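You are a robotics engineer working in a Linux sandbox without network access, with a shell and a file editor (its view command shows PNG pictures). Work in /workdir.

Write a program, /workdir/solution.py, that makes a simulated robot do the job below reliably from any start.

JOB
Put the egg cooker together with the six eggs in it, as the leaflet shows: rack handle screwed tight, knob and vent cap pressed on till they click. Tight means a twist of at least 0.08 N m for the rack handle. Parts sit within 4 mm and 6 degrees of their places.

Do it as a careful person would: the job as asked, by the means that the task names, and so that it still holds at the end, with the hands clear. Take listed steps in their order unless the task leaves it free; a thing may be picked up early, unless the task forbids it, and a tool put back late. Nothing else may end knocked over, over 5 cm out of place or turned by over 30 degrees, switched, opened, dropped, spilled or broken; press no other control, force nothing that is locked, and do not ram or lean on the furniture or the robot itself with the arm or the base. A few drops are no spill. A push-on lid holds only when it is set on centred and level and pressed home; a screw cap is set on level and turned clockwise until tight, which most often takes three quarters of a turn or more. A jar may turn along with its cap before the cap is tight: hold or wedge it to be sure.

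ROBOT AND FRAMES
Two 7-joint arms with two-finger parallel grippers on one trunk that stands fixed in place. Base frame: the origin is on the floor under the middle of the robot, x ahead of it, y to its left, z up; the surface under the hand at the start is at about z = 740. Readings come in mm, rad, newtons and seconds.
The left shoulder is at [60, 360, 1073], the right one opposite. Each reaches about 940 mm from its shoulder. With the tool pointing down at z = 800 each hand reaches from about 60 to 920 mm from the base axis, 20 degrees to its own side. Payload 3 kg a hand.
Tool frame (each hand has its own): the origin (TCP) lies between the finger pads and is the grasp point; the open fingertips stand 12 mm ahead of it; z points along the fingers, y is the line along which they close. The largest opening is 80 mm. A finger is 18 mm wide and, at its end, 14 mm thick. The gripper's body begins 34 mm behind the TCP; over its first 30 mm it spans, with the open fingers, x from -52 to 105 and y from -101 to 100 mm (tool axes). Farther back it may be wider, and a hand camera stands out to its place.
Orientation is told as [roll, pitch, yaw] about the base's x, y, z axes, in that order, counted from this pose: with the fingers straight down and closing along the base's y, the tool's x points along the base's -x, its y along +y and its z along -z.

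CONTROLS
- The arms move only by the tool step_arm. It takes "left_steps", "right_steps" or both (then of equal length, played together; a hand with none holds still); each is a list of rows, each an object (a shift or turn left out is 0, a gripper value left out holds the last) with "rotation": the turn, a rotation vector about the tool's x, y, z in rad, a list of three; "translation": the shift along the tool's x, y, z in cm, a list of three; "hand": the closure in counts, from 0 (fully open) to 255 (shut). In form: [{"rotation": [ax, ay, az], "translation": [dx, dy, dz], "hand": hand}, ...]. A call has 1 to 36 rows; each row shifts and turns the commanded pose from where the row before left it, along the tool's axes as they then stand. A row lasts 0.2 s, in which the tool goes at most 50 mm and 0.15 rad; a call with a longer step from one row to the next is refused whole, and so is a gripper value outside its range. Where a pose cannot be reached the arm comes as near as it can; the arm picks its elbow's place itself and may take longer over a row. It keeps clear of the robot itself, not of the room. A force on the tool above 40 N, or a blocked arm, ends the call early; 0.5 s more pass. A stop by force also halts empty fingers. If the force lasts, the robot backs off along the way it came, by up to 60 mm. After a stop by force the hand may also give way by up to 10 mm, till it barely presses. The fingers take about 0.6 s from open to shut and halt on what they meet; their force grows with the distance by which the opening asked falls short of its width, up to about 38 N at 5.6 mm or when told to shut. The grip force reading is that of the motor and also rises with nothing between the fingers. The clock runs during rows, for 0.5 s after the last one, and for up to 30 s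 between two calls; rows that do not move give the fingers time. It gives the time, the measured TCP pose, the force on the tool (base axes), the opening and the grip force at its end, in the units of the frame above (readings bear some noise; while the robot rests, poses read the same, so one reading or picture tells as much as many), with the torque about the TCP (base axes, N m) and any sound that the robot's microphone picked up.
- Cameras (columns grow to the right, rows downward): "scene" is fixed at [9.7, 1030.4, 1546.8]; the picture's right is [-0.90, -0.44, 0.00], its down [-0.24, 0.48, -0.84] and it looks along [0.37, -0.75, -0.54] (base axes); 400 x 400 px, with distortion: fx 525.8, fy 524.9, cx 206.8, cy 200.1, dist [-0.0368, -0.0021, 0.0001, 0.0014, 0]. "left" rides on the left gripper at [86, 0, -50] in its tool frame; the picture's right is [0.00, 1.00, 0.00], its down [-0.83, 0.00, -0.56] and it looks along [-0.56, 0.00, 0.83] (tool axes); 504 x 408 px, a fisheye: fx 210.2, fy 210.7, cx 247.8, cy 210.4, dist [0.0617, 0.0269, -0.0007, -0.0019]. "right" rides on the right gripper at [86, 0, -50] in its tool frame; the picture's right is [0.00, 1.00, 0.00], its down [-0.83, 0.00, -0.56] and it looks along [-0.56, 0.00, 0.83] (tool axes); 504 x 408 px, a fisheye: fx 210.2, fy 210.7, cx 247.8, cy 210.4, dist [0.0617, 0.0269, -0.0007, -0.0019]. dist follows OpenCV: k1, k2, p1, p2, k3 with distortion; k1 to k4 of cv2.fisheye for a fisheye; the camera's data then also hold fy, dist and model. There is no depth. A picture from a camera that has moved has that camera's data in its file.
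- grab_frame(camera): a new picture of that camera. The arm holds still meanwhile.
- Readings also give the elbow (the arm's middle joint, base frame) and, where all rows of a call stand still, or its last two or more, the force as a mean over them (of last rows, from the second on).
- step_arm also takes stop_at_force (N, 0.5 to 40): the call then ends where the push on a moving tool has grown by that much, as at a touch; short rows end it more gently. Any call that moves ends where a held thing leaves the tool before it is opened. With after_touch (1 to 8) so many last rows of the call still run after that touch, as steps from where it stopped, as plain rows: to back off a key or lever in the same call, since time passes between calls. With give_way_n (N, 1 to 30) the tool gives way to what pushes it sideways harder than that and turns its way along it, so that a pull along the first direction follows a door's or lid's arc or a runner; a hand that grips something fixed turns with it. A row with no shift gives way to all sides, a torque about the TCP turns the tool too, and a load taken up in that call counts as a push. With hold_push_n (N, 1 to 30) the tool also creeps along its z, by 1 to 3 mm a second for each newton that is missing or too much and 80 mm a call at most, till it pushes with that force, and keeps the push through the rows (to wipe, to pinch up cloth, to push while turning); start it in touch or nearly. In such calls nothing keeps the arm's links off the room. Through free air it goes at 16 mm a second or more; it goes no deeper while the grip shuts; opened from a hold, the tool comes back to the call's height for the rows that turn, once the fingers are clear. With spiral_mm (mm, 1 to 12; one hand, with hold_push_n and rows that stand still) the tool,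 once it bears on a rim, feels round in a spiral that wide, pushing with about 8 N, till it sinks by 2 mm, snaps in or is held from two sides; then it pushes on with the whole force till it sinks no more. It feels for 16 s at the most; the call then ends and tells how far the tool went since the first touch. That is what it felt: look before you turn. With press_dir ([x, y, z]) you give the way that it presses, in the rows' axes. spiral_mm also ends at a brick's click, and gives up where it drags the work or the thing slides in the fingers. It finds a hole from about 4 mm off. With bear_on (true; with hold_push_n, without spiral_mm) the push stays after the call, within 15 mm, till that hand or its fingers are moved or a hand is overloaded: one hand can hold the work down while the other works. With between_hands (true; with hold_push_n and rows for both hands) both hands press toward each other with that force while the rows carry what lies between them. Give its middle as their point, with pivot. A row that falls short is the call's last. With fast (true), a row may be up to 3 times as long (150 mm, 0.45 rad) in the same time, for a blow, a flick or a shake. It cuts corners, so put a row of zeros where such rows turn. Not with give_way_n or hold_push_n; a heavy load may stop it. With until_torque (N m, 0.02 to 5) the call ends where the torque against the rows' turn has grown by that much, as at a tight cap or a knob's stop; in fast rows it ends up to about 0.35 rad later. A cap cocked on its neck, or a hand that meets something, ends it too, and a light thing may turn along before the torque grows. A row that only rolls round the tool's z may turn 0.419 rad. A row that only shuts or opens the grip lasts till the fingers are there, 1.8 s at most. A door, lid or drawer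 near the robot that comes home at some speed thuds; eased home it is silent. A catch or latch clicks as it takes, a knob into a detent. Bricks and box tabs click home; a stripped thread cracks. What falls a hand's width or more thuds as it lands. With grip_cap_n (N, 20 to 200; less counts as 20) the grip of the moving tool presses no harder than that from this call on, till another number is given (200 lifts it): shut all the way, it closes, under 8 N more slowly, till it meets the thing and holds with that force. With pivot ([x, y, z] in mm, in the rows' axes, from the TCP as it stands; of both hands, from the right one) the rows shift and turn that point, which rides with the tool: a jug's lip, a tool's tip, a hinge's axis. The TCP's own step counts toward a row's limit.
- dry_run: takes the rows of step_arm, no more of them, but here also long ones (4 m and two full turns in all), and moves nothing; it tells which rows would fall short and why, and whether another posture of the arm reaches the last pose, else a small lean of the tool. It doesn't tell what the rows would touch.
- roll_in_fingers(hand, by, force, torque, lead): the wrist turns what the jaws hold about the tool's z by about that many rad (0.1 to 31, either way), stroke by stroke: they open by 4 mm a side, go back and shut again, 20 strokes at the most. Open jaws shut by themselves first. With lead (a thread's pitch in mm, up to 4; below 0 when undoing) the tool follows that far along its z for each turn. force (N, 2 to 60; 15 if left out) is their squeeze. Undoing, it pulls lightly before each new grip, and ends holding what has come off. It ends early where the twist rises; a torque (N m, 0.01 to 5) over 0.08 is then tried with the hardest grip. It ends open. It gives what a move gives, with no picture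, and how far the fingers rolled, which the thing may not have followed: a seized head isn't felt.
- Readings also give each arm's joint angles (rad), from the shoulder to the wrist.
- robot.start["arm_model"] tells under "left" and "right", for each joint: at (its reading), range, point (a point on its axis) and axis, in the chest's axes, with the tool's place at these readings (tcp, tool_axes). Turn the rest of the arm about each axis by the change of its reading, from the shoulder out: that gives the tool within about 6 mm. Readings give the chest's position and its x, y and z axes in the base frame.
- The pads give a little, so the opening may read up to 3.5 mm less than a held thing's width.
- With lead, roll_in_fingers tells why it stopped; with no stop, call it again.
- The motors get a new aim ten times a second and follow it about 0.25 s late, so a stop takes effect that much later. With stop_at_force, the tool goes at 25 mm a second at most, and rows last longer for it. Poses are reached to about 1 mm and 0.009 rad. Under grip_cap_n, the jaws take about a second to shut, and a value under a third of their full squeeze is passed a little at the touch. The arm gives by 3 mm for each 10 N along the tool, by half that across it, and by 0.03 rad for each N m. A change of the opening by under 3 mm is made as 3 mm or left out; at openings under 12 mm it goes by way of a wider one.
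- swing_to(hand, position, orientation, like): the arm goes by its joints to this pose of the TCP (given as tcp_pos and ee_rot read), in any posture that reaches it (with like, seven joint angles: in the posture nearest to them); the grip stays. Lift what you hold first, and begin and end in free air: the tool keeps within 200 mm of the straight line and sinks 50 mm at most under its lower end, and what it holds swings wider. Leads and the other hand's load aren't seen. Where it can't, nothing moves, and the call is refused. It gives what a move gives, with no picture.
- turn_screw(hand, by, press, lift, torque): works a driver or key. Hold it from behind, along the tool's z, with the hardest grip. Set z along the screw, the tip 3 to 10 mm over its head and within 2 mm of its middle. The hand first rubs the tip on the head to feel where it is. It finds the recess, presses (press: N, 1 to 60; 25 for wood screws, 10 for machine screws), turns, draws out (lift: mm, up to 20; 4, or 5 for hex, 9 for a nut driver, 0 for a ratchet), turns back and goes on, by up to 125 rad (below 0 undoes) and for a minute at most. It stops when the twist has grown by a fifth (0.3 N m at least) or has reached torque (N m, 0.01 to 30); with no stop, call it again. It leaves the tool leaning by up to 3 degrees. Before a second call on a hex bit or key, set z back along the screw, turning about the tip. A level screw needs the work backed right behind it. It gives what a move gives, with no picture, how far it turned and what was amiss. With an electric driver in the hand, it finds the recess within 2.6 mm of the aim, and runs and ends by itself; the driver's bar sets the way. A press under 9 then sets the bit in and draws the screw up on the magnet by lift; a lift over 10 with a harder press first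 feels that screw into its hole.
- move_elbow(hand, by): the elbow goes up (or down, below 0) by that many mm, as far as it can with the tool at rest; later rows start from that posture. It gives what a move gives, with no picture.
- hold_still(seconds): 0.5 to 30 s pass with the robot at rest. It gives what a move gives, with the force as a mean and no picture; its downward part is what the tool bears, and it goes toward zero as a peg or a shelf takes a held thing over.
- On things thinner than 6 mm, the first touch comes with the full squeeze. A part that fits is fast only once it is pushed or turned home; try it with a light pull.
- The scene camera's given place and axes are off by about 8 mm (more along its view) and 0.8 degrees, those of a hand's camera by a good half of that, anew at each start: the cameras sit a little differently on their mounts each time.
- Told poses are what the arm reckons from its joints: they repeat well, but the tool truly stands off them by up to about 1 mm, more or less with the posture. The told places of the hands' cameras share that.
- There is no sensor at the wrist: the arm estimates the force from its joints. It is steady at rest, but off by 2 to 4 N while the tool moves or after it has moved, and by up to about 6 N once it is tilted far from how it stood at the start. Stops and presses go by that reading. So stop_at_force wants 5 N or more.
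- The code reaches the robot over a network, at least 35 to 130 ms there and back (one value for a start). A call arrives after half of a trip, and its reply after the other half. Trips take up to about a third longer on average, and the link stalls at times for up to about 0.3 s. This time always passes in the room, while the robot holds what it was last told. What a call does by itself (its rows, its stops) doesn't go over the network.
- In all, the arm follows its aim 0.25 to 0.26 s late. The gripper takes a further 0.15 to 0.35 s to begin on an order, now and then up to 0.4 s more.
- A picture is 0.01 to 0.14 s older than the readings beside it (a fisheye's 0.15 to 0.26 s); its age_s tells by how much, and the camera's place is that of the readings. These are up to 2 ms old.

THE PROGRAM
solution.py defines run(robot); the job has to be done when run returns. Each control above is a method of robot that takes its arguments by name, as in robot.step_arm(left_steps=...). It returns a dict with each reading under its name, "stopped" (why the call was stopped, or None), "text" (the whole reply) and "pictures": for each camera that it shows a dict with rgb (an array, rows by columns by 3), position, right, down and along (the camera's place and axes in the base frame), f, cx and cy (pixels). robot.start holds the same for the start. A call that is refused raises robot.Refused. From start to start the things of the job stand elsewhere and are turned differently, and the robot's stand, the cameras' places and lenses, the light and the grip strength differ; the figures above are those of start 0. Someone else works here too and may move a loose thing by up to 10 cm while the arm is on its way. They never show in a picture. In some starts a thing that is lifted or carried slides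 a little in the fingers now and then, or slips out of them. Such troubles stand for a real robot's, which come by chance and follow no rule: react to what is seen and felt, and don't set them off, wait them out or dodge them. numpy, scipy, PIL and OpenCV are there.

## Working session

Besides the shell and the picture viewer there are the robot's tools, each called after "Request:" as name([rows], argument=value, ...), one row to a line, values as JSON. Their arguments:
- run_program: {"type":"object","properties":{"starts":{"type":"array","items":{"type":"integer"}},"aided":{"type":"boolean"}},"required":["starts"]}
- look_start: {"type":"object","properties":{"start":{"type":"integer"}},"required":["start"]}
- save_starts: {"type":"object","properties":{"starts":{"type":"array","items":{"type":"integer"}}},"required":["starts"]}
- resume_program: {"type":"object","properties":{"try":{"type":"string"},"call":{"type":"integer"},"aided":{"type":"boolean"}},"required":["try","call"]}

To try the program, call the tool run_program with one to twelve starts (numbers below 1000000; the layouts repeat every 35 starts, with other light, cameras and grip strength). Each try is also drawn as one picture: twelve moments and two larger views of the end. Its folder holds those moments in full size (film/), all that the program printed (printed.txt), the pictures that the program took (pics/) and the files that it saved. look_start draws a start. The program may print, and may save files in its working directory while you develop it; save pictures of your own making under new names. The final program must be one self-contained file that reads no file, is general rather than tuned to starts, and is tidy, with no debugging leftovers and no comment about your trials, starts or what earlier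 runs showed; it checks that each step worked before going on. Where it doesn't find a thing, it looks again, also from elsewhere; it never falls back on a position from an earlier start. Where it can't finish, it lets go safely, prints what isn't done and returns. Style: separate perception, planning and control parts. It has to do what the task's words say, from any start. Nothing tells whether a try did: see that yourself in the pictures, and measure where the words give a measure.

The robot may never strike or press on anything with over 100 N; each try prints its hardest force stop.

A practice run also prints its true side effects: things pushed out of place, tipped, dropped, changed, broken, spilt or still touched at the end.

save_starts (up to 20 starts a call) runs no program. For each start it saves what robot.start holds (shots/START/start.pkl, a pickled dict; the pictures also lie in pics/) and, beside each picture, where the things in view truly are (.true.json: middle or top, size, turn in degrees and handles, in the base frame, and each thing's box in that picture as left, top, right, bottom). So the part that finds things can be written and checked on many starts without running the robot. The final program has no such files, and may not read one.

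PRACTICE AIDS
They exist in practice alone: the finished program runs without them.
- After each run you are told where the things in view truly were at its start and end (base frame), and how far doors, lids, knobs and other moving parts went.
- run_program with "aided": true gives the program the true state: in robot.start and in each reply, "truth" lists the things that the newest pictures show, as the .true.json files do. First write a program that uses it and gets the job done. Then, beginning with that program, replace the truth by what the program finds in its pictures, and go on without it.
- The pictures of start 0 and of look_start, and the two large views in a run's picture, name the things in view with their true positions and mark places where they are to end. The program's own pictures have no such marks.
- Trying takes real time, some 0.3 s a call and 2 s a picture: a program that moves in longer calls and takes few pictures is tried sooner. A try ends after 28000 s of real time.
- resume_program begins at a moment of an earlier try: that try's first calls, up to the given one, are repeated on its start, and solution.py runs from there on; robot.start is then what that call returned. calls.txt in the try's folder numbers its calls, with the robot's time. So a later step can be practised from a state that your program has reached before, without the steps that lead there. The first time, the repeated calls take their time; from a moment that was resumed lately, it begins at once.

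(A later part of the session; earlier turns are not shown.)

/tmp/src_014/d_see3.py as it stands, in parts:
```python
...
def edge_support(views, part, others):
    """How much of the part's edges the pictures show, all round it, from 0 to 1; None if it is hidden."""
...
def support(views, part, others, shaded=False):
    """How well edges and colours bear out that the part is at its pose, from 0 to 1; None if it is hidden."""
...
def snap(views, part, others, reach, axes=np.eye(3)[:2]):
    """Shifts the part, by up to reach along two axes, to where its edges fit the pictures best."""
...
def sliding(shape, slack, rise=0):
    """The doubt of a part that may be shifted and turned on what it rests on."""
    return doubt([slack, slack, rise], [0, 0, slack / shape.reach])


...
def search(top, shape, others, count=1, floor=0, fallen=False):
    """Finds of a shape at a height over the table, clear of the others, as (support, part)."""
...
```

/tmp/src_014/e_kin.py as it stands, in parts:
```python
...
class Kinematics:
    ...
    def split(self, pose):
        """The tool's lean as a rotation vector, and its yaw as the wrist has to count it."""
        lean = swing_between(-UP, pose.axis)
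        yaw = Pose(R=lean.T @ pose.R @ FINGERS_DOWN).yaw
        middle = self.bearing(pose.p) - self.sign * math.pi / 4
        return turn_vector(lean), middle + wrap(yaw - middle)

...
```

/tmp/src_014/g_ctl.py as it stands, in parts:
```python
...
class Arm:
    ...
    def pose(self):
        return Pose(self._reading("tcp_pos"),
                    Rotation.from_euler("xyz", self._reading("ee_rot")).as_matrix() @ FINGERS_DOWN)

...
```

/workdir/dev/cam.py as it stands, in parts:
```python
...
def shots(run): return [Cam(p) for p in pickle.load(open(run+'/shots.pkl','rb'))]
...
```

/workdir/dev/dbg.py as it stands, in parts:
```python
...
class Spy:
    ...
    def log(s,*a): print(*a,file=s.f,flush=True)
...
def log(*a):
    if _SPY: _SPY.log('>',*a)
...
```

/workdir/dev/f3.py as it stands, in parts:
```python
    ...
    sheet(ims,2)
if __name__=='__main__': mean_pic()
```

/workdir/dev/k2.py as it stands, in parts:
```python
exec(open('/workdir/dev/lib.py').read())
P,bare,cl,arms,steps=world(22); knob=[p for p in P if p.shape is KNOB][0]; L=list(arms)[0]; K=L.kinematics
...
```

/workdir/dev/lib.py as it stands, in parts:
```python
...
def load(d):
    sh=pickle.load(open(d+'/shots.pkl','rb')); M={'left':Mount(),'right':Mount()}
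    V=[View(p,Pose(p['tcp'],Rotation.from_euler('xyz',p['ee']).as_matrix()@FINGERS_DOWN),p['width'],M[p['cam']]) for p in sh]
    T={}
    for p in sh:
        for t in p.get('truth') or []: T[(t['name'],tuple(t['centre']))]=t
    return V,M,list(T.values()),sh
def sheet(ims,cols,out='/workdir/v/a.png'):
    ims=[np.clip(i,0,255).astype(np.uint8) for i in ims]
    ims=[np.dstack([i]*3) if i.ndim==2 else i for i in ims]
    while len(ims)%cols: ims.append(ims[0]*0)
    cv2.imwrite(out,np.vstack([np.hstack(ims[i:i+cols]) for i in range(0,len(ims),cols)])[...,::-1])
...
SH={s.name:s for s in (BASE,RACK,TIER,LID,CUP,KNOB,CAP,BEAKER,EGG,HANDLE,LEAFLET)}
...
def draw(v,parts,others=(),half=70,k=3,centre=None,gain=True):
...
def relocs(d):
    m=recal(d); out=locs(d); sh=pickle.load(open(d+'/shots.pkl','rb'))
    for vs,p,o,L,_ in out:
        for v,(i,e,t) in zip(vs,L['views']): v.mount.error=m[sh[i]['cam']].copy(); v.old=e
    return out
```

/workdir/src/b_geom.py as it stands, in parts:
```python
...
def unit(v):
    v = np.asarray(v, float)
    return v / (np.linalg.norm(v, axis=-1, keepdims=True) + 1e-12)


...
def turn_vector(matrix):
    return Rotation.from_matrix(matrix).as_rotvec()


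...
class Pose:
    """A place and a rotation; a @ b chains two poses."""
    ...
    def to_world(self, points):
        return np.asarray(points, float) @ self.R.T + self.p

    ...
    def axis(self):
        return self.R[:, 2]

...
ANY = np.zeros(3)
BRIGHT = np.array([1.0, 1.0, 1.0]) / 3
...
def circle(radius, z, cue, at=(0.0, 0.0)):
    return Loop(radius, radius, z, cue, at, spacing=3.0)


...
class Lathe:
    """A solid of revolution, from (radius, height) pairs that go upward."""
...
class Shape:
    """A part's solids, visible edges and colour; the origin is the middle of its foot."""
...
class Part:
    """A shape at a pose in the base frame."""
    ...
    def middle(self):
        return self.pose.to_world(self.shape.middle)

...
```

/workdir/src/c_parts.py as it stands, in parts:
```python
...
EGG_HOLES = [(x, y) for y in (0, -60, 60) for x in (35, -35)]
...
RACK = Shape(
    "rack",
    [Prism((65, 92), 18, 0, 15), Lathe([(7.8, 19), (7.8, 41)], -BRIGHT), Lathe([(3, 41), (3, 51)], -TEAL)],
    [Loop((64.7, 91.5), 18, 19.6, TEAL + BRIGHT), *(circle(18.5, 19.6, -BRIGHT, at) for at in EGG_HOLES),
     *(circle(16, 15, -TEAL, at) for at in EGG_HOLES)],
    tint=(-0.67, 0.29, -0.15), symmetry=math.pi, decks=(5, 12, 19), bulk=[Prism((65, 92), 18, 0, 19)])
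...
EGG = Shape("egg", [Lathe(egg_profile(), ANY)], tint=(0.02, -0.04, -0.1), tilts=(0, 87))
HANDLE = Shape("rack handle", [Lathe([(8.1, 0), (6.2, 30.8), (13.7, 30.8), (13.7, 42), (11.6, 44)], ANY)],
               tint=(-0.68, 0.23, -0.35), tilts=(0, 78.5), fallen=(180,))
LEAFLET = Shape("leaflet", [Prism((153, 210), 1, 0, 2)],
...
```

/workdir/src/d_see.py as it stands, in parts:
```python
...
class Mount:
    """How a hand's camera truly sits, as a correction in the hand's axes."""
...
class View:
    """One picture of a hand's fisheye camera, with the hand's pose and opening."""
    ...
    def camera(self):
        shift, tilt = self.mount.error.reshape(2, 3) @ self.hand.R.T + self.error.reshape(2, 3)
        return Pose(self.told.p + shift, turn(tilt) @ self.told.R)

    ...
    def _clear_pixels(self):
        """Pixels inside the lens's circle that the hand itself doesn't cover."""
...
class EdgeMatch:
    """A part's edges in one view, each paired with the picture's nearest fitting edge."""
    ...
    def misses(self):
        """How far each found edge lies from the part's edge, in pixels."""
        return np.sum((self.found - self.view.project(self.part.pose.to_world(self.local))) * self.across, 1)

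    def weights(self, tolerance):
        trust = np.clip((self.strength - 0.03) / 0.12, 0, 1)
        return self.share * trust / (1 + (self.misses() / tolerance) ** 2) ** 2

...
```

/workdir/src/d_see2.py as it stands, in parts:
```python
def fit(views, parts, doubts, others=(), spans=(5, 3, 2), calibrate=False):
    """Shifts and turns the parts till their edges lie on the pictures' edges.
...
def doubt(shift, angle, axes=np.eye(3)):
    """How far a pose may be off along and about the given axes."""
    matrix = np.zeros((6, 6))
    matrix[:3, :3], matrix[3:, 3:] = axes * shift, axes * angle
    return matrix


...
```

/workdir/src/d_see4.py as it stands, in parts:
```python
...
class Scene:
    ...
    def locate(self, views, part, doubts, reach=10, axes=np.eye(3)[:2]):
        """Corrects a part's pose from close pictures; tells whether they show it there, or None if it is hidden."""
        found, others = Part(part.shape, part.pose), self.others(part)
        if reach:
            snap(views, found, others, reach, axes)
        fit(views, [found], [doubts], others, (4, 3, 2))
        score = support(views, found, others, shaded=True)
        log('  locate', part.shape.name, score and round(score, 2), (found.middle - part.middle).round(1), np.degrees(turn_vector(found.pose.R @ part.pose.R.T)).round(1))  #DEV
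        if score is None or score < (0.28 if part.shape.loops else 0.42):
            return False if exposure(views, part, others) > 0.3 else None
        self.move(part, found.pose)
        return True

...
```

```bash
cd /workdir; for d in runs/013_* runs/014_*; do echo "$d $(awk '/plan rack handle seat/{f=1} f&&/SEATED rack handle/{print; exit} f&&/^> +(locate rack handle|touch|pressed|TROUBLE|replanned)/{print}' $d/log.txt | sed 's/> *//; s/locate rack handle/L/; s/SEATED rack handle/S/; s/q3.*//; s/  */ /g' | tr '\n' '|' | cut -c1-420)"; done; grep -h "plan rack handle seat" runs/01[34]_*/log.txt | sed 's/array//g' | cut -c24-130; grep -h "spiral" runs/014_start1[56]/log.txt | sed -n 2,6p | cut -c1-420
```

```text
runs/013_start0 L 0.83 [-1.1 -5.4 -0.2] [-0. 0. 0.1]|L 0.67 [ 0.2 -0.5 -1.6] [ 0.4 0.7 -0.1]|touch 1.5|pressed False [1.5 1.3 0.5]|L 0.82 [ 0.8 0.9 -2.7] [ 1.8 -0.3 0.1]|S True [ 2.5 2.3 -2.2] 2.1 |
runs/013_start1 L 0.81 [-0.6 0.4 0.2] [0. 0. 0.]|L 0.88 [0.5 0.1 0. ] [0.1 0.3 0. ]|touch 3.7|pressed False [1.1 1.5 3.5]|L 0.77 [-0.1 -0.2 -0.3] [-0.5 0.2 0. ]|S True [1. 1.3 3.2] 0.6 |
runs/013_start11 L 0.76 [ 0.5 -0.2 0. ] [ 0. 0. -0.]|L 0.91 [ 1.1 -1.4 -0.5] [ 0.3 -0.3 -0. ]|touch 3.6|pressed False [ 0.3 -0.6 3.3]|L 0.83 [-0.2 0.4 0.1] [ 0.7 0.3 -0. ]|S True [ 0.1 -0.5 3.4] 0.3 |
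runs/013_start19 L 0.78 [-1.2 2.7 0. ] [0. 0. 0.4]|L 0.84 [ 2.3 -0.4 -0.2] [-0.9 -2.4 -0.1]|touch 10.1|pressed False [ 0.1 -0.4 3.1]|L 0.84 [-0.6 -0.2 0.3] [-0.7 0.1 0. ]|S True [0.4 0.7 3.4] 1.0 |
runs/013_start6 L 0.85 [-1.1 0.1 -0. ] [ 0. -0. 0.]|L 0.76 [-0.4 -0.3 -0.5] [-0.5 0.1 -0. ]|touch 4.1|pressed False [1.8 0.8 3.9]|L 0.64 [-0.2 0.9 2. ] [ 1.3 -0.6 -0. ]|S True [2. 1.3 5.9] 1.4 |
runs/014_start15 L 0.79 [-0.3 0.5 0.3] [ 0. -0. 0.2]|L 0.82 [ 0.4 -1.2 -0.4] [-0.9 -2. -0.2]|touch 3.8|pressed False [ 3.4 -2.3 3.5]|L 0.84 [ 0.3 -0.1 1. ] [0.4 0.8 0.1]|S True [-3.6 2.1 4.5] 1.3 |
runs/014_start16 L 0.47 [ 0.6 0.2 -0.1] [ 0. 0. -1.3]|L 0.6 [ 1.1 -2. -0.7] [ 4.5 1.4 -0.2]|touch 12.4|pressed False [-0.7 1. 6.5]|L 0.58 [ 0.6 -1.1 -0.1] [ 1.3 -1.2 -0.9]|replanned 18.0|L 0.54 [-1. 0.5 -0.6] [ 3. -4. 0.6]|touch 14.1|pressed False [-8.4 3.2 6.9]|L 0.6 [-0.2 0.2 -0.1] [-0.8 0.6 0.5]|TROUBLE the rack isn't where it was|TROUBLE stopped in row 19 (left hand): the force on the tool passed its limit at 40 N (the readings a
runs/014_start17 L 0.88 [0.4 0.5 0.1] [ 0. 0. -0.1]|L 0.88 [0.7 0.5 0.1] [-0.2 -0.2 0. ]|touch 3.1|pressed False [-0.8 1.5 2.9]|L 0.69 [ 0.1 0.3 -0. ] [ 0.1 -0.4 0. ]|S True [-0.7 1.8 2.8] 0.6 |
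runs/014_start18 L 0.73 [-2.3 4.3 -0.5] [-0. -0. -4.2]|TROUBLE the rack handle has shifted|L 0.89 [0.3 0.1 0. ] [-0. -0. -0.]|TROUBLE there is no way to bring the rack handle to its seat|L 0.9 [0.1 0.3 0. ] [0. 0. 0.]|touch -1.3|touch -1.8|L 0.81 [-0.7 -1.6 -0.2] [-0. -0. 0.]|L 0.57 [ 2.8 0.6 -0.3] [ 0.4 -1.5 -0.2]|touch 12.0|pressed False [1.5 1.8 5.2]|L 0.8 [-1.4 -1.7 -0.4] [ 0. 0.4 -0. ]|S True [0.2 0.1 4.8] 0.3 |
runs/014_start20 L 0.76 [ 1. 0.4 -0.2] [ 0. 0. -0.1]|L 0.88 [ 0.7 0.2 -0.3] [ 0.7 0.2 -0. ]|touch 3.3|pressed False [2.3 0. 3.2]|L 0.69 [-0.5 0.4 0.2] [ 0.1 -0.4 -0. ]|S True [-1.8 -0.3 3.5] 0.5 |
runs/014_start21 L 0.75 [-1.3 0.6 0.1] [ 0. 0. -0.5]|L 0.57 [-0.6 0.9 -1.4] [ 0.9 -2.4 0.1]|touch 9.0|pressed False [0.9 0.7 1.9]|L 0.6 [ 1.2 0.6 -4.7] [-0. -0.7 0.1]|S True [-2.2 -1.3 -2.8] 1.3 |
runs/014_start22 
runs/014_start23 L 0.71 [ 0.7 -0.1 -0.3] [ 0. -0. 0.1]|L 0.7 [ 0.5 0.2 -3.5] [-0.7 1.1 -0.1]|touch 1.5|pressed False [-0. 0.4 0.7]|L 0.72 [-0.1 0.3 -3.5] [-0.3 -1.3 0.1]|S True [-0.2 0.9 -2.8] 1.3 |
runs/014_start3 L 0.79 [-0.1 0.7 -0.3] [-0. -0. -0.2]|L 0.71 [ 0.5 0.4 -0. ] [-0.7 -0.6 -0.1]|touch 3.9|pressed False [-2.9 1.3 3.8]|L 0.85 [ 1. 0.1 -4.2] [ 0.6 -5.1 0.1]|S True [-1.9 1.4 -0.4] 5.2 |
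runs/014_start4 L 0.74 [ 0.3 0.2 -0.7] [-0. 0. -1.]|L 0.49 [-0.1 -0.3 0.5] [ 0.1 -1. 0. ]|touch 10.6|pressed False [-2. 0.3 3.9]|L 0.69 [-0.2 -0.4 -4.4] [-1.1 2.4 -0. ]|S True [-2.1 -0. -0.5] 2.0 |
runs/014_start7 L 0.71 [ 1.5 -0.1 -0.5] [ 0. 0. -0.5]|L 0.65 [-0.1 0.2 -2.5] [-1. -0.1 0. ]|touch 9.4|pressed False [-1.7 0.9 2.1]|L 0.8 [ 1. 1.3 -4.4] [ 1.2 -1.3 0.1]|S True [-0.6 2.3 -2.3] 2.0 |
runs/014_start8 L 0.87 [ 0.7 0.3 -0. ] [ 0. 0. -0.]|L 0.84 [1.9 1. 0.1] [ 0.4 -0.4 -0. ]|touch 3.6|pressed False [1.2 0.1 3.4]|L 0.81 [-0.4 0. -0.3] [ 0.1 0.1 -0. ]|S True [-0.8 0. 3.2] 0.2 |
 right 14.9 [(18.0, ([369., 132., 758.]), 10, 172), (18.0, ([479., -59., 859.]), 70, 170)]
 left 20.4 [(12.0, ([308., -53., 777.]), 0, -60), (18.0, ([429.,  89., 858.]), 0, -60)]
 left 20.3 [(18.0, ([ 496., -106.,  777.]), 0, -110), (18.0, ([578.,  40., 857.]), 0, -110)]
 right 11.9 [(9.0, ([ 317., -145.,  763.]), 21, 88), (18.0, ([466., -13., 863.]), 60, 166)]
 right 9.3 [(6.0, ([ 463., -261.,  763.]), 12, 92), (9.0, ([617.,  22., 858.]), 90, 112)]
 right 20.4 [(18.0, ([621.,  18., 862.]), 0, 33), (18.0, ([619.,  16., 858.]), 0, 31)]
 right 14.5 [(6.0, ([ 454., -261.,  763.]), 21, -26), (18.0, ([ 584., -112.,  862.]), 60, 170)]
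 left 18.6 [(18.0, ([356.,  87., 761.]), 29, -5), (18.0, ([ 479., -106.,  861.]), 50, -69)]
 right 19.0 [(18.0, ([291., 256., 758.]), 29, 84), (18.0, ([ 480., -114.,  859.]), 50, 81)]
 left 24.7 [(18.0, ([ 405., -107.,  777.]), 0, -50), (18.0, ([525.,  52., 858.]), 0, -49)]
 left 14.9 [(4.5, ([ 511., -100.,  761.]), 13, 24), (18.0, ([589.,  56., 859.]), 70, 23)]
 left 16.8 [(6.0, ([505., -95., 759.]), 49, -158), (18.0, ([587.,  56., 862.]), 30, -157)]
 left 24.7 [(18.0, ([ 453., -155.,  777.]), 0, -50), (18.0, ([581.,  -9., 857.]), 0, -50)]
 left 13.1 [(4.5, ([ 391., -100.,  763.]), 10, -134), (18.0, ([433.,  29., 860.]), 80, -130)]
 left 19.2 [(9.0, ([444., -88., 755.]), 2, -104), (18.0, ([537.,  45., 857.]), 80, -103)]
 left 19.3 [(18.0, ([463., 192., 758.]), 3, -16), (18.0, ([591.,  -4., 858.]), 80, 31)]
 left 19.5 [(18.0, ([390., 176., 758.]), 9, -19), (18.0, ([518., -41., 858.]), 70, 3)]
 left 18.3 [(18.0, ([425., -93., 761.]), 13, -79), (18.0, ([581.,  35., 859.]), 70, -80)]
 left 24.7 [(18.0, ([ 482., -111.,  777.]), 0, -50), (18.0, ([616.,  44., 858.]), 0, -52)]
#89 step r 6 {'hold_push_n': 8, 'press_dir': [0.8828986990698314, 0.006573674354173609, 0.4695174906074154], 'spiral_mm': 3} t196.7 [588.3, -116.2, 865.2] [-1.6, -62.7, 169.5] F [-2.0, -0.8, 7.4] w 26.1 g 37.9  [('the right tool went since the first touch', [3.0, -3.0, -0.2])]
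#313 step r 6 {'hold_push_n': 24, 'press_dir': [0.020998456534033816, 0.002999334025304003, 0.9997750090988434], 'spiral_mm': 3} t660.5 [579.2, -117.0, 961.2] [-0.1, -1.3, 90.8] F [-1.4, -0.2, 1.4] w 22.5 g 37.9 stopped in row 6 (right hand): it sank and bears again, or is held from two sides; the commanded pose is now the measured one [('the right tool went since the first touch', [-0.1, 0.4, -1.2]), ('heard', 'snap
#49 step r 6 {'hold_push_n': 24, 'press_dir': [0.03998933418663416, 0.006994343625827361, 0.9991756263583264], 'spiral_mm': 3} t116.5 [367.1, -72.5, 787.6] [-0.6, -2.2, 19.9] F [0.3, -1.1, 0.5] w 27.4 g 22.9 stopped in row 6 (right hand): it sank and bears again, or is held from two sides; the commanded pose is now the measured one [('the right tool went since the first touch', [-2.4, -0.9, -1.5]), ('heard', 'snap')]
#116 step l 6 {'hold_push_n': 8, 'press_dir': [0.8163137404456836, 0.0028880317558122037, 0.5776015377681701], 'spiral_mm': 3} t227.7 [475.9, -102.5, 867.6] [0.1, -54.6, -69.6] F [2.0, -1.9, 4.0] w 26.3 g 22.9 stopped in row 6 (left hand): it sank and bears again, or is held from two sides; the commanded pose is now the measured one [('the left tool went since the first touch', [-1.3, 0.4, -5.6])]
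#124 step l 6 {'hold_push_n': 8, 'press_dir': [0.8679203628474033, 0.005463626951578232, 0.4966733257739593], 'spiral_mm': 4} t251.8 [484.3, -105.1, 867.4] [-1.3, -60.6, -158.3] F [6.3, -13.2, 8.1] w 26.3 g 22.1  [('the left tool went since the first touch', [-8.6, 2.9, -7.0])]
```

```bash
cd /workdir; export OMP_NUM_THREADS=1; cat > dev/h1.py <<'E'
exec(open('/workdir/dev/lib.py').read())
H=[]
for d in sorted(glob.glob('/workdir/runs/01[34]_*')):
    for vs,p,o,L,sh in relocs(d):
        if p.shape is HANDLE and len(vs)==1:
            v=vs[0]; t=[t for t in sh['truth'] if 'handle' in t['name']]
            H.append((d[14:],L['views'][0][0],dict(image=v.image.astype(np.float16),told=(v.told.p,v.told.R),hand=(v.hand.p,v.hand.R),focal=v.focal,centre=v.centre,lens=v.lens,opening=v.opening,err=v.mount.error,tint=v.mount.table_tint),(p.pose.p,p.pose.R),[(q.shape.name,q.pose.p,q.pose.R) for q in o],t,L['a']))
pickle.dump(H,open('/tmp/handles.pkl','wb')); print(len(H))
E
python3 dev/h1.py; cat > dev/h2.py <<'E'
exec(open('/workdir/dev/lib.py').read())
def mkview(d):
    v=View.__new__(View); v.image=d['image'].astype(np.float32); v.told=Pose(*d['told']); v.hand=Pose(*d['hand']); v.focal,v.centre,v.lens,v.opening=d['focal'],d['centre'],d['lens'],d['opening']
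    v.mount=Mount(); v.mount.error=d['err']; v.mount.table_tint=d['tint']; v.error=np.zeros(6); v.clear=v._clear_pixels(); return v
H=[(n,i,mkview(d),Pose(*p),[Part(SH[a],Pose(b,c)) for a,b,c in o],t,a) for n,i,d,p,o,t,a in pickle.load(open('/tmp/handles.pkl','rb'))]
held=[h for h in H if h[2].opening<28]
if __name__=='__main__':
    ims=[]
    for n,i,v,p,o,t,a in [h for h in held if abs(h[2].hand.axis[2])<0.8][:12]:
        q=Part(HANDLE,p); fit([v],[q],[doubt(1.5,0.03)],o,(4,3,2)); im=draw(v,[q],o,half=55,k=3); cv2.putText(im,'%s:%d'%(n,i),(3,14),0,.5,(255,255,0),1); ims.append(im)
    sheet(ims,4)
E
python3 dev/h2.py
```

```text
98
```

View /workdir/v/a.png

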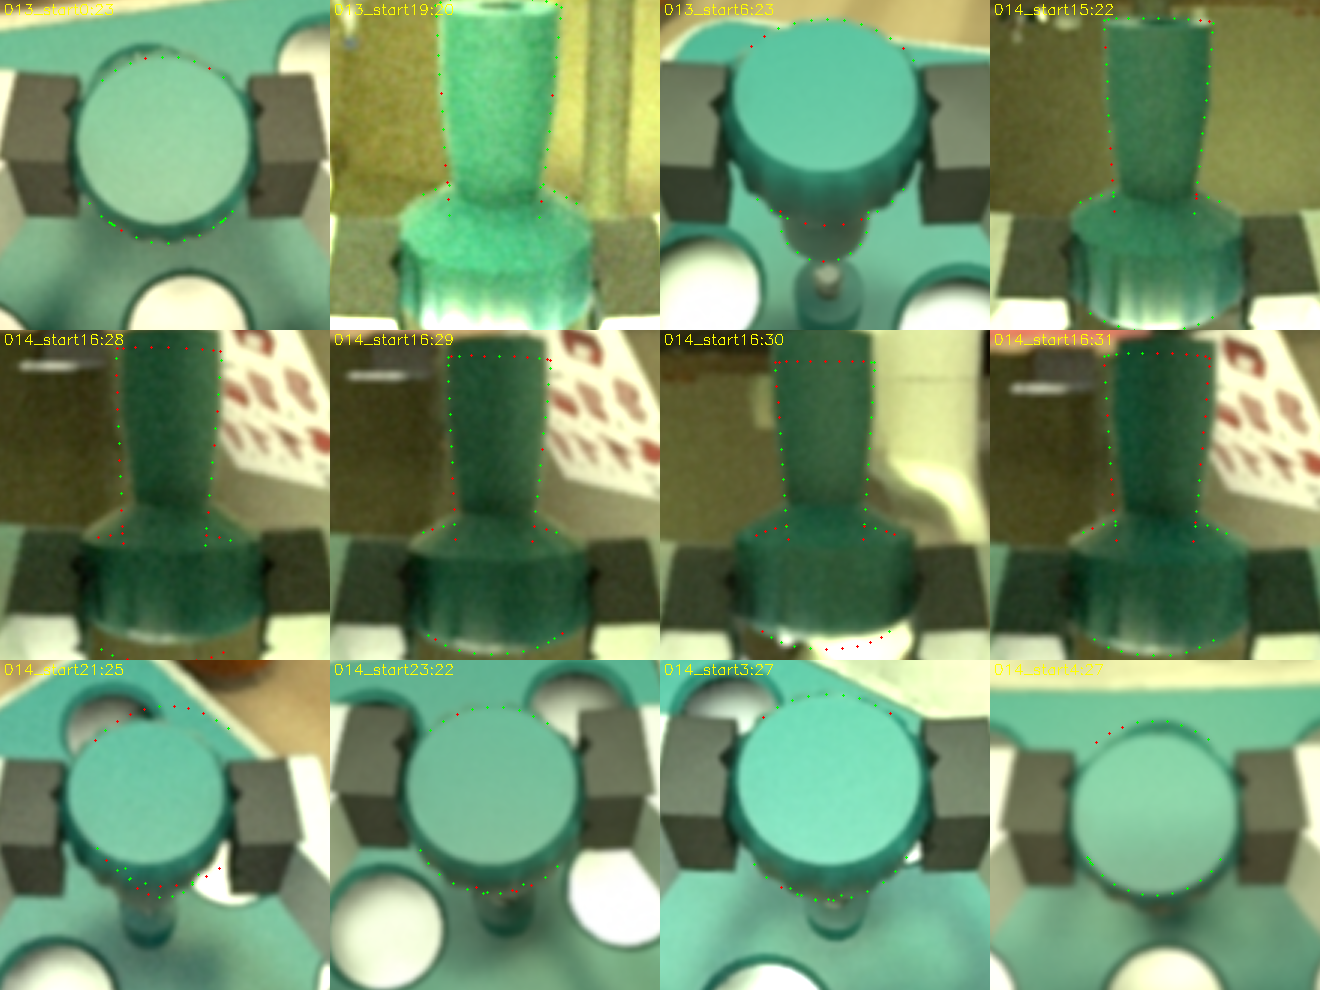

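```bash
cd /workdir; export OMP_NUM_THREADS=1; cat > dev/h3.py <<'E'
__name__='x'; exec(open('/workdir/dev/h2.py').read())
def shape(q):
    r0,r1,z1,z2,R,z3,r3,rl=q
    S=Shape.__new__(Shape); S.__dict__.update(HANDLE.__dict__); S.solids=[Lathe([(r0,0),(r1,z1),(R,z2),(R,z3),(r3,44)],ANY)]; S.loops=[circle(rl,44,BRIGHT)]; return S
use=[h for h in H if not (h[0]=='014_start16' and h[1]>28) and np.linalg.norm(h[2].camera.p-h[3].p)<175]
q=np.array([8.1,6.2,27,32,13.7,42,11.6,11.6]); S=shape(q); poses=[]
near=lambda h:[o for o in h[4] if np.linalg.norm(o.middle-h[3].p)<o.shape.reach+60]
for h in use:
    p=Part(S,h[3]); fit([h[2]],[p],[doubt(2.5,0.06)],near(h),(5,4,3,2)); poses.append(p.pose)
def score(q,keep=False):
    S=shape(q); o=[]
    for i,h in enumerate(use):
        p=Part(S,poses[i]); fit([h[2]],[p],[doubt(1.5,0.04)],near(h),(2,2)); m=EdgeMatch(h[2],p,near(h),2)
        o.append(m.weights(1.0).sum()/m.share.sum() if m.count>5 else 0)
        if keep: poses[i]=p.pose
    return np.mean(o)
best=score(q,True); print(len(use),best,flush=True)
for step in (1,0.6,0.3):
    for k,u in enumerate((0.4,0.4,2,1.5,0.3,1,0.5,0.5)):
        for sgn in (1,-1):
            moved=False
            while True:
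                t=q.copy(); t[k]+=sgn*step*u; s=score(t)
                if s<=best: break
                q,best,moved=t,s,True
            if moved: break
    best=score(q,True); print(q,best,flush=True)
E
timeout 570 python3 dev/h3.py
```

```text
90 0.5601574454202648
[ 8.1  6.6 25.  32.  13.7 41.  12.1 11.6] 0.5684123042733997
[ 7.86  6.84 26.2  32.   13.7  41.6  12.1  11.9 ] 0.5775471288711601
[ 7.86  6.84 26.8  31.55 13.79 41.6  11.95 11.9 ] 0.5824128285547238
```

```bash
cd /workdir; export OMP_NUM_THREADS=1; python3 - <<'E'
def sub(f,a,b):
    s=open(f).read(); assert s.count(a)==1,(f,a,s.count(a)); open(f,'w').write(s.replace(a,b))
sub('src/c_parts.py','''[Lathe([(8.1, 0), (6.2, 30.8), (13.7, 30.8), (13.7, 42), (11.6, 44)], ANY)],
               tint=(-0.68, 0.23, -0.35), tilts=(0, 78.5), fallen=(180,))''','''[Lathe([(7.9, 0), (6.8, 26.8), (13.7, 31.6), (13.7, 41.6), (12, 44)], ANY)],
               [circle(11.9, 44, BRIGHT)], tint=(-0.68, 0.23, -0.35), tilts=(0, 79), fallen=(180,))''')
sub('src/d_see4.py','(0.28 if part.shape.loops else 0.42)','(0.28 if part.shape.reach > 30 else 0.42)')
E
cat > dev/m1.py <<'E'
exec(open('/workdir/dev/lib.py').read())
out=[]
for d in sorted(glob.glob('/workdir/runs/01[34]_*'))[int(sys.argv[1])::2]:
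    for vs,p,o,L,sh in relocs(d):
        v=vs[0]; a=L['a']
        if len(a)>1 and a[1]==0 and abs(np.linalg.norm(a[0][:3,1])-0.5)<1e-3:
            ax=v.hand.R; r=[]
            for k in (0,1):
                q=Part(p.shape,p.pose)
                if k: snap(vs,q,o,12,ax.T[::2])
                fit(vs,[q],[doubt((4,1.2,4),(0.05,0.2,0.05),ax) if k else doubt((1.5,1.2,1.5),0.012,ax)],o,(6,4,3,2) if k else (4,3,2))
                r+=[support(vs,q,o,shaded=True) or 0,*((q.middle-p.middle)@ax),*(np.degrees(turn_vector(q.pose.R@p.pose.R.T))@ax)]
            t=min(sh['truth'],key=lambda t:np.linalg.norm(np.array(t['centre'])-p.middle))
            out.append((d[14:],L['views'][0][0],p.shape.name,np.array(r),t['tilt'],round(np.degrees(p.pose.tilt))))
pickle.dump(out,open('/tmp/m%s.pkl'%sys.argv[1],'wb'))
E
(python3 dev/m1.py 0 > /tmp/o0 2>&1 &) ; python3 dev/m1.py 1 > /tmp/o1 2>&1; sleep 25; cat /tmp/o0 /tmp/o1
cat > dev/m2.py <<'E'
import pickle,numpy as np
np.set_printoptions(precision=1,suppress=True,linewidth=170)
O=sum((pickle.load(open(f'/tmp/m{i}.pkl','rb')) for i in '01'),[])
for n in sorted({o[2] for o in O}):
    A=np.array([o[3] for o in O if o[2]==n]); print(n,len(A),'sup med %.2f min %.2f'%(np.median(A[:,0]),A[:,0].min()),'tight',np.median(A[:,1:7],0),A[:,1:7].std(0),'wide rotY %.1f±%.1f'%(np.median(A[:,12]),A[:,12].std()))
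for o in O:
    r=o[3]
    if r[7]-r[0]>0.06 or r[0]<0.45 or abs(o[4]-o[5])>3: print(*o[:3],'%.2f %.2f'%(r[0],r[7]),r[1:7],r[8:],'true tilt',o[4],'prior',o[5])
E
python3 dev/m2.py
```

```text
egg 93 sup med 0.80 min 0.21 tight [-0.8  0.2 -0.2  0.1  0.1  0. ] [1.2 0.5 0.8 0.5 0.1 0.1] wide rotY 2.7±4.3
lid 14 sup med 0.54 min 0.45 tight [-0.1 -0.1  0.3  0.1  0.4  0.1] [0.3 0.6 0.7 0.5 0.4 0.2] wide rotY 0.5±0.4
poaching cup 55 sup med 0.64 min 0.41 tight [-0.1  0.1 -0.3  0.1  0.1 -0. ] [0.9 0.6 1.  0.4 0.8 0.1] wide rotY 0.1±1.2
rack 16 sup med 0.59 min 0.57 tight [ 0.   0.1 -0.3  0.1 -0.  -0. ] [0.9 0.4 0.7 0.1 0.1 0.2] wide rotY -0.0±0.1
rack handle 24 sup med 0.65 min 0.32 tight [ 0.5  0.3 -0.2  0.  -0.1  0. ] [1.2 0.6 0.9 0.7 0.4 0.5] wide rotY -0.4±5.9
timer knob 18 sup med 0.87 min 0.38 tight [-0.7  0.1  0.3  0.   0.1 -0. ] [0.5 0.4 0.5 0.1 0.1 0. ] wide rotY 0.2±3.5
upper tier 14 sup med 0.60 min 0.49 tight [ 0.   0.1 -0.5  0.1 -0.1 -0.1] [0.7 0.3 0.6 0.1 0.1 0.1] wide rotY -0.1±0.1
vent cap 16 sup med 0.71 min 0.48 tight [-0.6  0.4  0.2 -0.   0.  -0. ] [1.2 0.5 0.7 0.  0.3 0. ] wide rotY -1.6±1.5
water beaker 16 sup med 0.58 min 0.51 tight [-0.1 -0.2 -0.1  0.5 -0.   0. ] [0.5 0.3 0.5 0.4 0.2 0. ] wide rotY -0.0±0.3
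013_start0 34 egg 0.57 0.85 [ 0.5 -0.1 -0.8  0.1  0.3  0. ] [-4.7 -0.3  0.6  0.6  4.  -0.1] true tilt 1 prior 1
013_start0 46 upper tier 0.49 0.67 [-0.2 -0.2 -0.7  0.1  0.   0.1] [-1.7 -0.3 -0.5  0.   0.2  0.1] true tilt 0 prior 0
013_start11 67 vent cap 0.71 0.77 [-1.7  0.5  0.3  0.   0.1 -0. ] [-2.6  0.4  1.   0.5 -1.2 -0.1] true tilt 0 prior 0
013_start6 14 timer knob 0.45 0.47 [-1.3 -0.8  0.3 -0.  -0.1 -0. ] [-1.1 -0.8  0.4 -0.2 -4.5 -0. ] true tilt 0 prior 0
014_start16 28 rack handle 0.46 0.83 [ 1.5  0.1 -1.  -0.4  0.   0.5] [ 2.9  0.6  1.1 -1.6 -1.3  1.7] true tilt 3 prior 0
014_start16 29 rack handle 0.64 0.79 [-1.7  0.1  2.  -0.5 -0.1  0.8] [ 2.7  0.2  1.  -0.9 -9.5  1. ] true tilt 3 prior 5
014_start16 30 rack handle 0.40 0.82 [-1.7 -1.2  2.4  0.1 -0.  -0.1] [  6.7  -1.1  -1.1   1.1 -11.   -0.7] true tilt 10 prior 0
014_start16 31 rack handle 0.61 0.79 [ 0.9  0.3  0.1  0.4 -0.1 -0.8] [ 6.4  1.1 -2.7 -2.1 -4.7  2.3] true tilt 2 prior 11
014_start21 22 lid 0.45 0.45 [-0.3  0.5  0.8 -0.8  1.5  0.6] [-0.4  0.6  0.9 -0.9  1.6  0.6] true tilt 0 prior 0
014_start21 25 rack handle 0.32 0.41 [-1.8  0.2  0.6 -0.   0.2 -0.3] [ 6.3  1.1 -0.8 -0.4 -1.8 -2.8] true tilt 0 prior 1
014_start21 30 egg 0.66 0.78 [ 0.5  0.5  0.7  0.2 -0.   0. ] [-2.1 -2.2 -2.5  0.5 -6.6  0.1] true tilt 1 prior 0
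014_start21 40 egg 0.32 0.61 [-0.1 -0.2  0.4  0.1 -0.1  0. ] [-3.3 -1.2  1.2  6.7  1.5  0.5] true tilt 1 prior 1
014_start21 46 egg 0.45 0.81 [-3.   0.5  1.8 -0.1 -0.3  0. ] [-3.8 -1.7 -0.7  0.8  5.5  0.2] true tilt 1 prior 0
014_start21 49 egg 0.47 0.69 [-1.5  0.3  1.1 -0.2 -0.1  0. ] [-3.5 -1.9 -1.5 -0.1  8.4 -0.2] true tilt 1 prior 1
014_start21 57 poaching cup 0.42 0.44 [-1.2  0.1 -1.3  0.   0.1 -0. ] [-0.8  0.1 -2.  -0.  -0.3 -0. ] true tilt 1 prior 1
014_start23 36 egg 0.48 0.69 [-0.9  0.7  1.5  0.2 -0.2  0. ] [ -5.7   0.2   1.9   3.8 -15.2   1. ] true tilt 19 prior 0
014_start4 22 rack handle 0.59 0.64 [ 0.8 -0.1 -0.3  0.3  0.  -0.1] [-1.9  0.1 -1.  -5.6  1.2  3.8] true tilt 87 prior 79
014_start4 27 rack handle 0.64 0.79 [-3.1  0.3  2.2  0.   0.4  0.1] [-1.3  0.6 -1.6 -0.1  0.7 -0.4] true tilt 1 prior 1
014_start4 39 egg 0.74 0.85 [ 2.8 -0.6 -1.7  2.7  0.1 -0. ] [ 2.8 -0.8 -1.8  5.8  0.4 -0.3] true tilt 6 prior 0
013_start19 69 vent cap 0.67 0.76 [-3.6 -0.7  2.  -0.1  1.1  0.1] [-4.4 -1.1  3.   0.7  4.1 -0.5] true tilt 0 prior 2
014_start17 50 poaching cup 0.41 0.69 [-3.5 -0.1  3.4  0.5  0.8 -0. ] [-4.3 -0.2  5.   0.8  7.  -0.1] true tilt 6 prior 1
014_start17 51 poaching cup 0.63 0.60 [-0.4 -0.3  1.4  0.6  3.8 -0. ] [-0.8 -0.4  2.1 -1.   2.2  0.2] true tilt 5 prior 0
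014_start20 11 timer knob 0.38 0.49 [ 0.5  0.3 -0.8  0.   0.   0. ] [  8.8  -1.4  -4.6  -0.4 -13.9   0.3] true tilt 0 prior 1
014_start20 73 vent cap 0.66 0.77 [-2.5 -0.4  0.3 -0.   0.1 -0. ] [-3.4 -0.5  1.  -0.1 -1.4 -0. ] true tilt 0 prior 0
014_start3 22 rack handle 0.59 0.63 [ 1.9  0.4 -0.6  0.6  0.1 -0.3] [ 1.   0.9  0.5 -0.7  6.  -1.3] true tilt 88 prior 78
014_start3 41 egg 0.21 0.62 [-0.6  1.7  0.5  0.1 -0.  -0. ] [-2.7 -0.3 -1.3 -0.2  3.3  0. ] true tilt 1 prior 0
014_start3 84 vent cap 0.48 0.56 [-1.1  0.5 -0.4 -0.   0.1 -0. ] [-2.2  0.3  0.5  0.2 -2.1 -0. ] true tilt 0 prior 0
014_start7 37 egg 0.60 0.80 [ 1.6 -0.7 -1.8  2.7  0.1 -0. ] [ 1.1 -0.8 -1.7  5.1  2.6 -0.2] true tilt 6 prior 0
014_start7 42 egg 0.44 0.57 [ 0.2 -0.2  1.7  0.7  0.1  0. ] [ 1.6 -0.7  1.2  4.6 -2.5  0.6] true tilt 15 prior 0
014_start7 47 egg 0.52 0.64 [-2.1  0.5  0.4 -0.3  0.1  0.1] [-2.9  0.5  0.6 -0.2  5.3  0. ] true tilt 1 prior 1
```

```bash
cd /workdir; export OMP_NUM_THREADS=1; cat > dev/e2.py <<'E'
import pickle,glob,re,sys,numpy as np
from scipy.spatial.transform import Rotation
np.set_printoptions(precision=1,suppress=True,linewidth=170)
FD=np.diag([-1.,1,-1]); R=[]; Z=[]
for d in sorted(glob.glob(sys.argv[1])):
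    S=pickle.load(open(d+'/shots.pkl','rb')); L=open(d+'/log.txt').read().split('> plan '); o=[]
    Z+=[t['centre'][2] for t in {tuple(t['centre']):t for s in S[:10] for t in s['truth'] if 'fresh' in t['name']}.values()]
    for b in L:
        if not b.startswith('egg seat') or 'SEATED' not in b: continue
        sh=[int(x) for x in re.findall(r'shot (\d+)',b)]; g=[l for l in b.split('\n') if 'grip_cap' in l][0]
        p,e=(np.array(eval(x)) for x in re.search(r' t[\d.]+ (\[.*?\]) (\[.*?\])',g).groups()); Rg=Rotation.from_euler('xyz',e,degrees=True).as_matrix()@FD
        near=lambda s,p:np.array(min((t for t in s['truth'] if 'fresh' in t['name']),key=lambda t:np.linalg.norm(np.array(t['centre'])-p))['centre'])
        a=(near(S[sh[0]],p)-p)@Rg; s=S[sh[1]]; h=(near(s,s['tcp'])-s['tcp'])@(Rotation.from_euler('xyz',s['ee']).as_matrix()@FD)
        o.append([*a,*h]); R.append([*a,*h,s['cam']=='right'])
    if o: o=np.array(o); print(d[5:],'pick x',o[:,0],'held x',o[:,3])
R=np.array(R)
for k in (0,1): print(R[R[:,6]==k].mean(0),R[R[:,6]==k].std(0))
print(np.unique(Z,return_counts=True))
E
python3 dev/e2.py 'runs/01[34]_*'
```

```text
013_start0 pick x [ 1.7  2.1  0.  -0.6  1.1  0.9] held x [ 1.9  1.7 -0.   0.2  1.1  1.4]
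013_start1 pick x [2.5 2.3 1.8 1.  0.  0.6] held x [1.5 3.5 2.5 2.7 0.8 1.5]
013_start11 pick x [ 1.1  1.3 -0.5  1.9  1.7  2. ] held x [ 2.1  0.6 -0.9  2.2  2.1  1.3]
013_start19 pick x [-0.3  2.   1.4  2.4  0.3  1.8] held x [0.1 1.7 1.6 2.5 0.9 2. ]
013_start6 pick x [ 1.4  2.5  0.2 -0.1  0.9  1.5] held x [ 1.8  1.6 -0.6 -0.4  0.1  1.1]
014_start15 pick x [-0.1  1.  -0.2  1.5 -0.2  0.2] held x [ 1.1  0.6 -0.5  1.4  0.2  0.7]
014_start17 pick x [ 0.6 -0.1  2.2  1.3 -0.2  1.9] held x [ 1.  -0.7  1.9  0.7 -1.1  0.8]
014_start18 pick x [-0.3 -0.3 -1.   0.   0.5] held x [-0.3  0.9 -0.7  0.9  0.7]
014_start20 pick x [-0.1 -0.9 -0.1 -0.9 -0.9 -0.5] held x [-0.1 -0.2 -0.5 -1.6 -0.1 -0.4]
014_start21 pick x [ 0.2 -0.1  1.6 -0.7 -1.3 -0.4] held x [-0.6 -0.3  1.8 -1.4 -1.  -0.5]
014_start23 pick x [ 2.4  1.8 -1.8  0.5  0.3  0.6] held x [ 2.2  1.7 -2.8  0.   0.7  0.4]
014_start3 pick x [ 0.7  0.6  0.6 -0.5  1.9  3.2] held x [ 0.3  0.1  0.3 -0.2  2.3  2.6]
014_start4 pick x [0.9 0.6] held x [0.9 0.3]
014_start7 pick x [-0.7 -0.4  1.8 -0.6  0.7  0. ] held x [-1.9 -0.3  2.3 -1.1  0.8  0.8]
014_start8 pick x [ 1.1  0.2  0.9 -0.6  1.2  1.4] held x [ 0.8 -0.1  0.4 -0.4  0.3  1.3]
[ 0.8 -0.2  3.7  0.9 -0.1  3.6  0. ] [1.1 0.8 0.9 1.3 0.6 1.1 0. ]
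[ 0.6 -1.   4.1  0.5  0.1  4.2  1. ] [1.  0.8 0.6 1.1 0.4 0.7 0. ]
(array([761., 768., 772.]), array([ 1, 18, 83]))
```

```bash
cd /workdir; export OMP_NUM_THREADS=1; cat > dev/e3.py <<'E'
exec(open('/workdir/dev/lib.py').read())
def pack(v): return dict(image=v.image.astype(np.float16),told=(v.told.p,v.told.R),hand=(v.hand.p,v.hand.R),focal=v.focal,centre=v.centre,lens=v.lens,opening=v.opening,err=v.mount.error,tint=v.mount.table_tint)
out=[]
for d in sorted(glob.glob('/workdir/runs/01[34]_*'))[int(sys.argv[1])::2]:
    for vs,p,o,L,sh in relocs(d):
        if p.shape is not EGG or len(vs)>1: continue
        t=min((t for t in sh['truth'] if 'fresh' in t['name']),key=lambda t:np.linalg.norm(np.array(t['centre'])-p.middle),default=None)
        if t is None or np.linalg.norm(np.array(t['centre'])-p.middle)>8: continue
        kind='held' if vs[0].opening<44 else 'seated' if abs(p.middle[2]-813)<5 else 'tray'
        rt=[t for t in sh['truth'] if t['name']=='egg rack']
        out.append((d[14:],L['views'][0][0],kind,pack(vs[0]),(p.pose.p,p.pose.R),[(q.shape.name,q.pose.p,q.pose.R) for q in o if np.linalg.norm(q.middle-p.middle)<q.shape.reach+110],t,rt))
pickle.dump(out,open('/tmp/eggs%s.pkl'%sys.argv[1],'wb'))
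E
(python3 dev/e3.py 0 > /tmp/o0 2>&1 &) ; python3 dev/e3.py 1 > /tmp/o1 2>&1; sleep 15; cat /tmp/o0 /tmp/o1
cat > dev/e4.py <<'E'
exec(open('/workdir/dev/lib.py').read())
def mkview(d):
    v=View.__new__(View); v.image=d['image'].astype(np.float32); v.told=Pose(*d['told']); v.hand=Pose(*d['hand']); v.focal,v.centre,v.lens,v.opening=d['focal'],d['centre'],d['lens'],d['opening']
    v.mount=Mount(); v.mount.error=d['err']; v.mount.table_tint=d['tint']; v.error=np.zeros(6); v.clear=v._clear_pixels(); return v
E=[(n,i,k,mkview(d),Pose(*p),[Part(SH[a],Pose(b,c)) for a,b,c in o],t,rt) for j in '01' for n,i,k,d,p,o,t,rt in pickle.load(open(f'/tmp/eggs{j}.pkl','rb'))]
if __name__=='__main__':
  for kind in ('seated','held','tray'):
    R=[]; Z=[]; K=[]
    for n,i,k,v,p,o,t,rt in E:
        if k!=kind or t['tilt']>1: continue
        ref=np.array(t['centre'])
        if kind=='seated':
            r=[q for q in o if q.shape is RACK][0]; fit([v],[r],[sliding(RACK,1.5,0.5)],[q for q in o if q is not r]+[Part(EGG,p)],(4,3,2))
            ref=min((r.pose.to_world([*h,33]) for h in EGG_HOLES),key=lambda x:np.linalg.norm(x-ref))
            if rt: K.append((r.middle-rt[0]['centre'])@v.hand.R)
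        q=Part(EGG,Pose(ref-EGG.middle)); snap([v],q,o,3,v.hand.R.T[::2]); fit([v],[q],[doubt(3,0)],o,(4,3,2,2))
        if (edge_support([v],q,o) or 0)<0.75: continue
        los=unit(ref-v.camera.p); e=q.middle-ref; side=v.hand.R[:,1]
        R.append([*(e@v.hand.R),e@los,e@np.cross(side,los),np.linalg.norm(ref-v.camera.p)])
        m=EdgeMatch(v,q,o,2); Z+=list(zip(m.local[:,2],m.misses()/np.linalg.norm(m.slope,axis=1),m.weights(1.5)))
    R=np.array(R); Z=np.array(Z); print(kind,len(R),np.median(R,0),R.std(0),'rack-truth',np.median(K,0) if K else '')
    print('  ',[(z,round(float(np.average(Z[abs(Z[:,0]-z)<3,1],weights=Z[abs(Z[:,0]-z)<3,2]+1e-9)),2)) for z in range(3,57,6) if (abs(Z[:,0]-z)<3).sum()>20])
E
python3 dev/e4.py
```

```text
seated 51 [ -1.44  -0.03   1.26   1.86  -0.2  135.7 ] [0.99 0.48 0.89 1.25 0.48 7.28] rack-truth [-0.32 -0.09 -0.66]
   [(9, -0.13), (15, 0.05), (21, 0.05), (27, 0.02), (33, 0.01), (39, 0.02), (45, -0.03), (51, -0.02)]
held 81 [-1.73 -0.13  0.5   1.72 -0.49 99.6 ] [0.83 0.63 0.49 0.75 0.63 5.9 ] rack-truth 
   [(3, 0.05), (9, 0.02), (15, -0.05), (21, -0.06), (45, -0.05), (51, -0.02)]
tray 105 [ -0.87  -0.06   0.78   1.02  -0.05 132.08] [ 1.12  0.85  0.77  1.25  0.75 54.96] rack-truth 
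   [(9, 0.09), (15, 0.12), (21, -0.07), (27, -0.2), (33, -0.13), (39, -0.08), (45, -0.01), (51, 0.09)]
```

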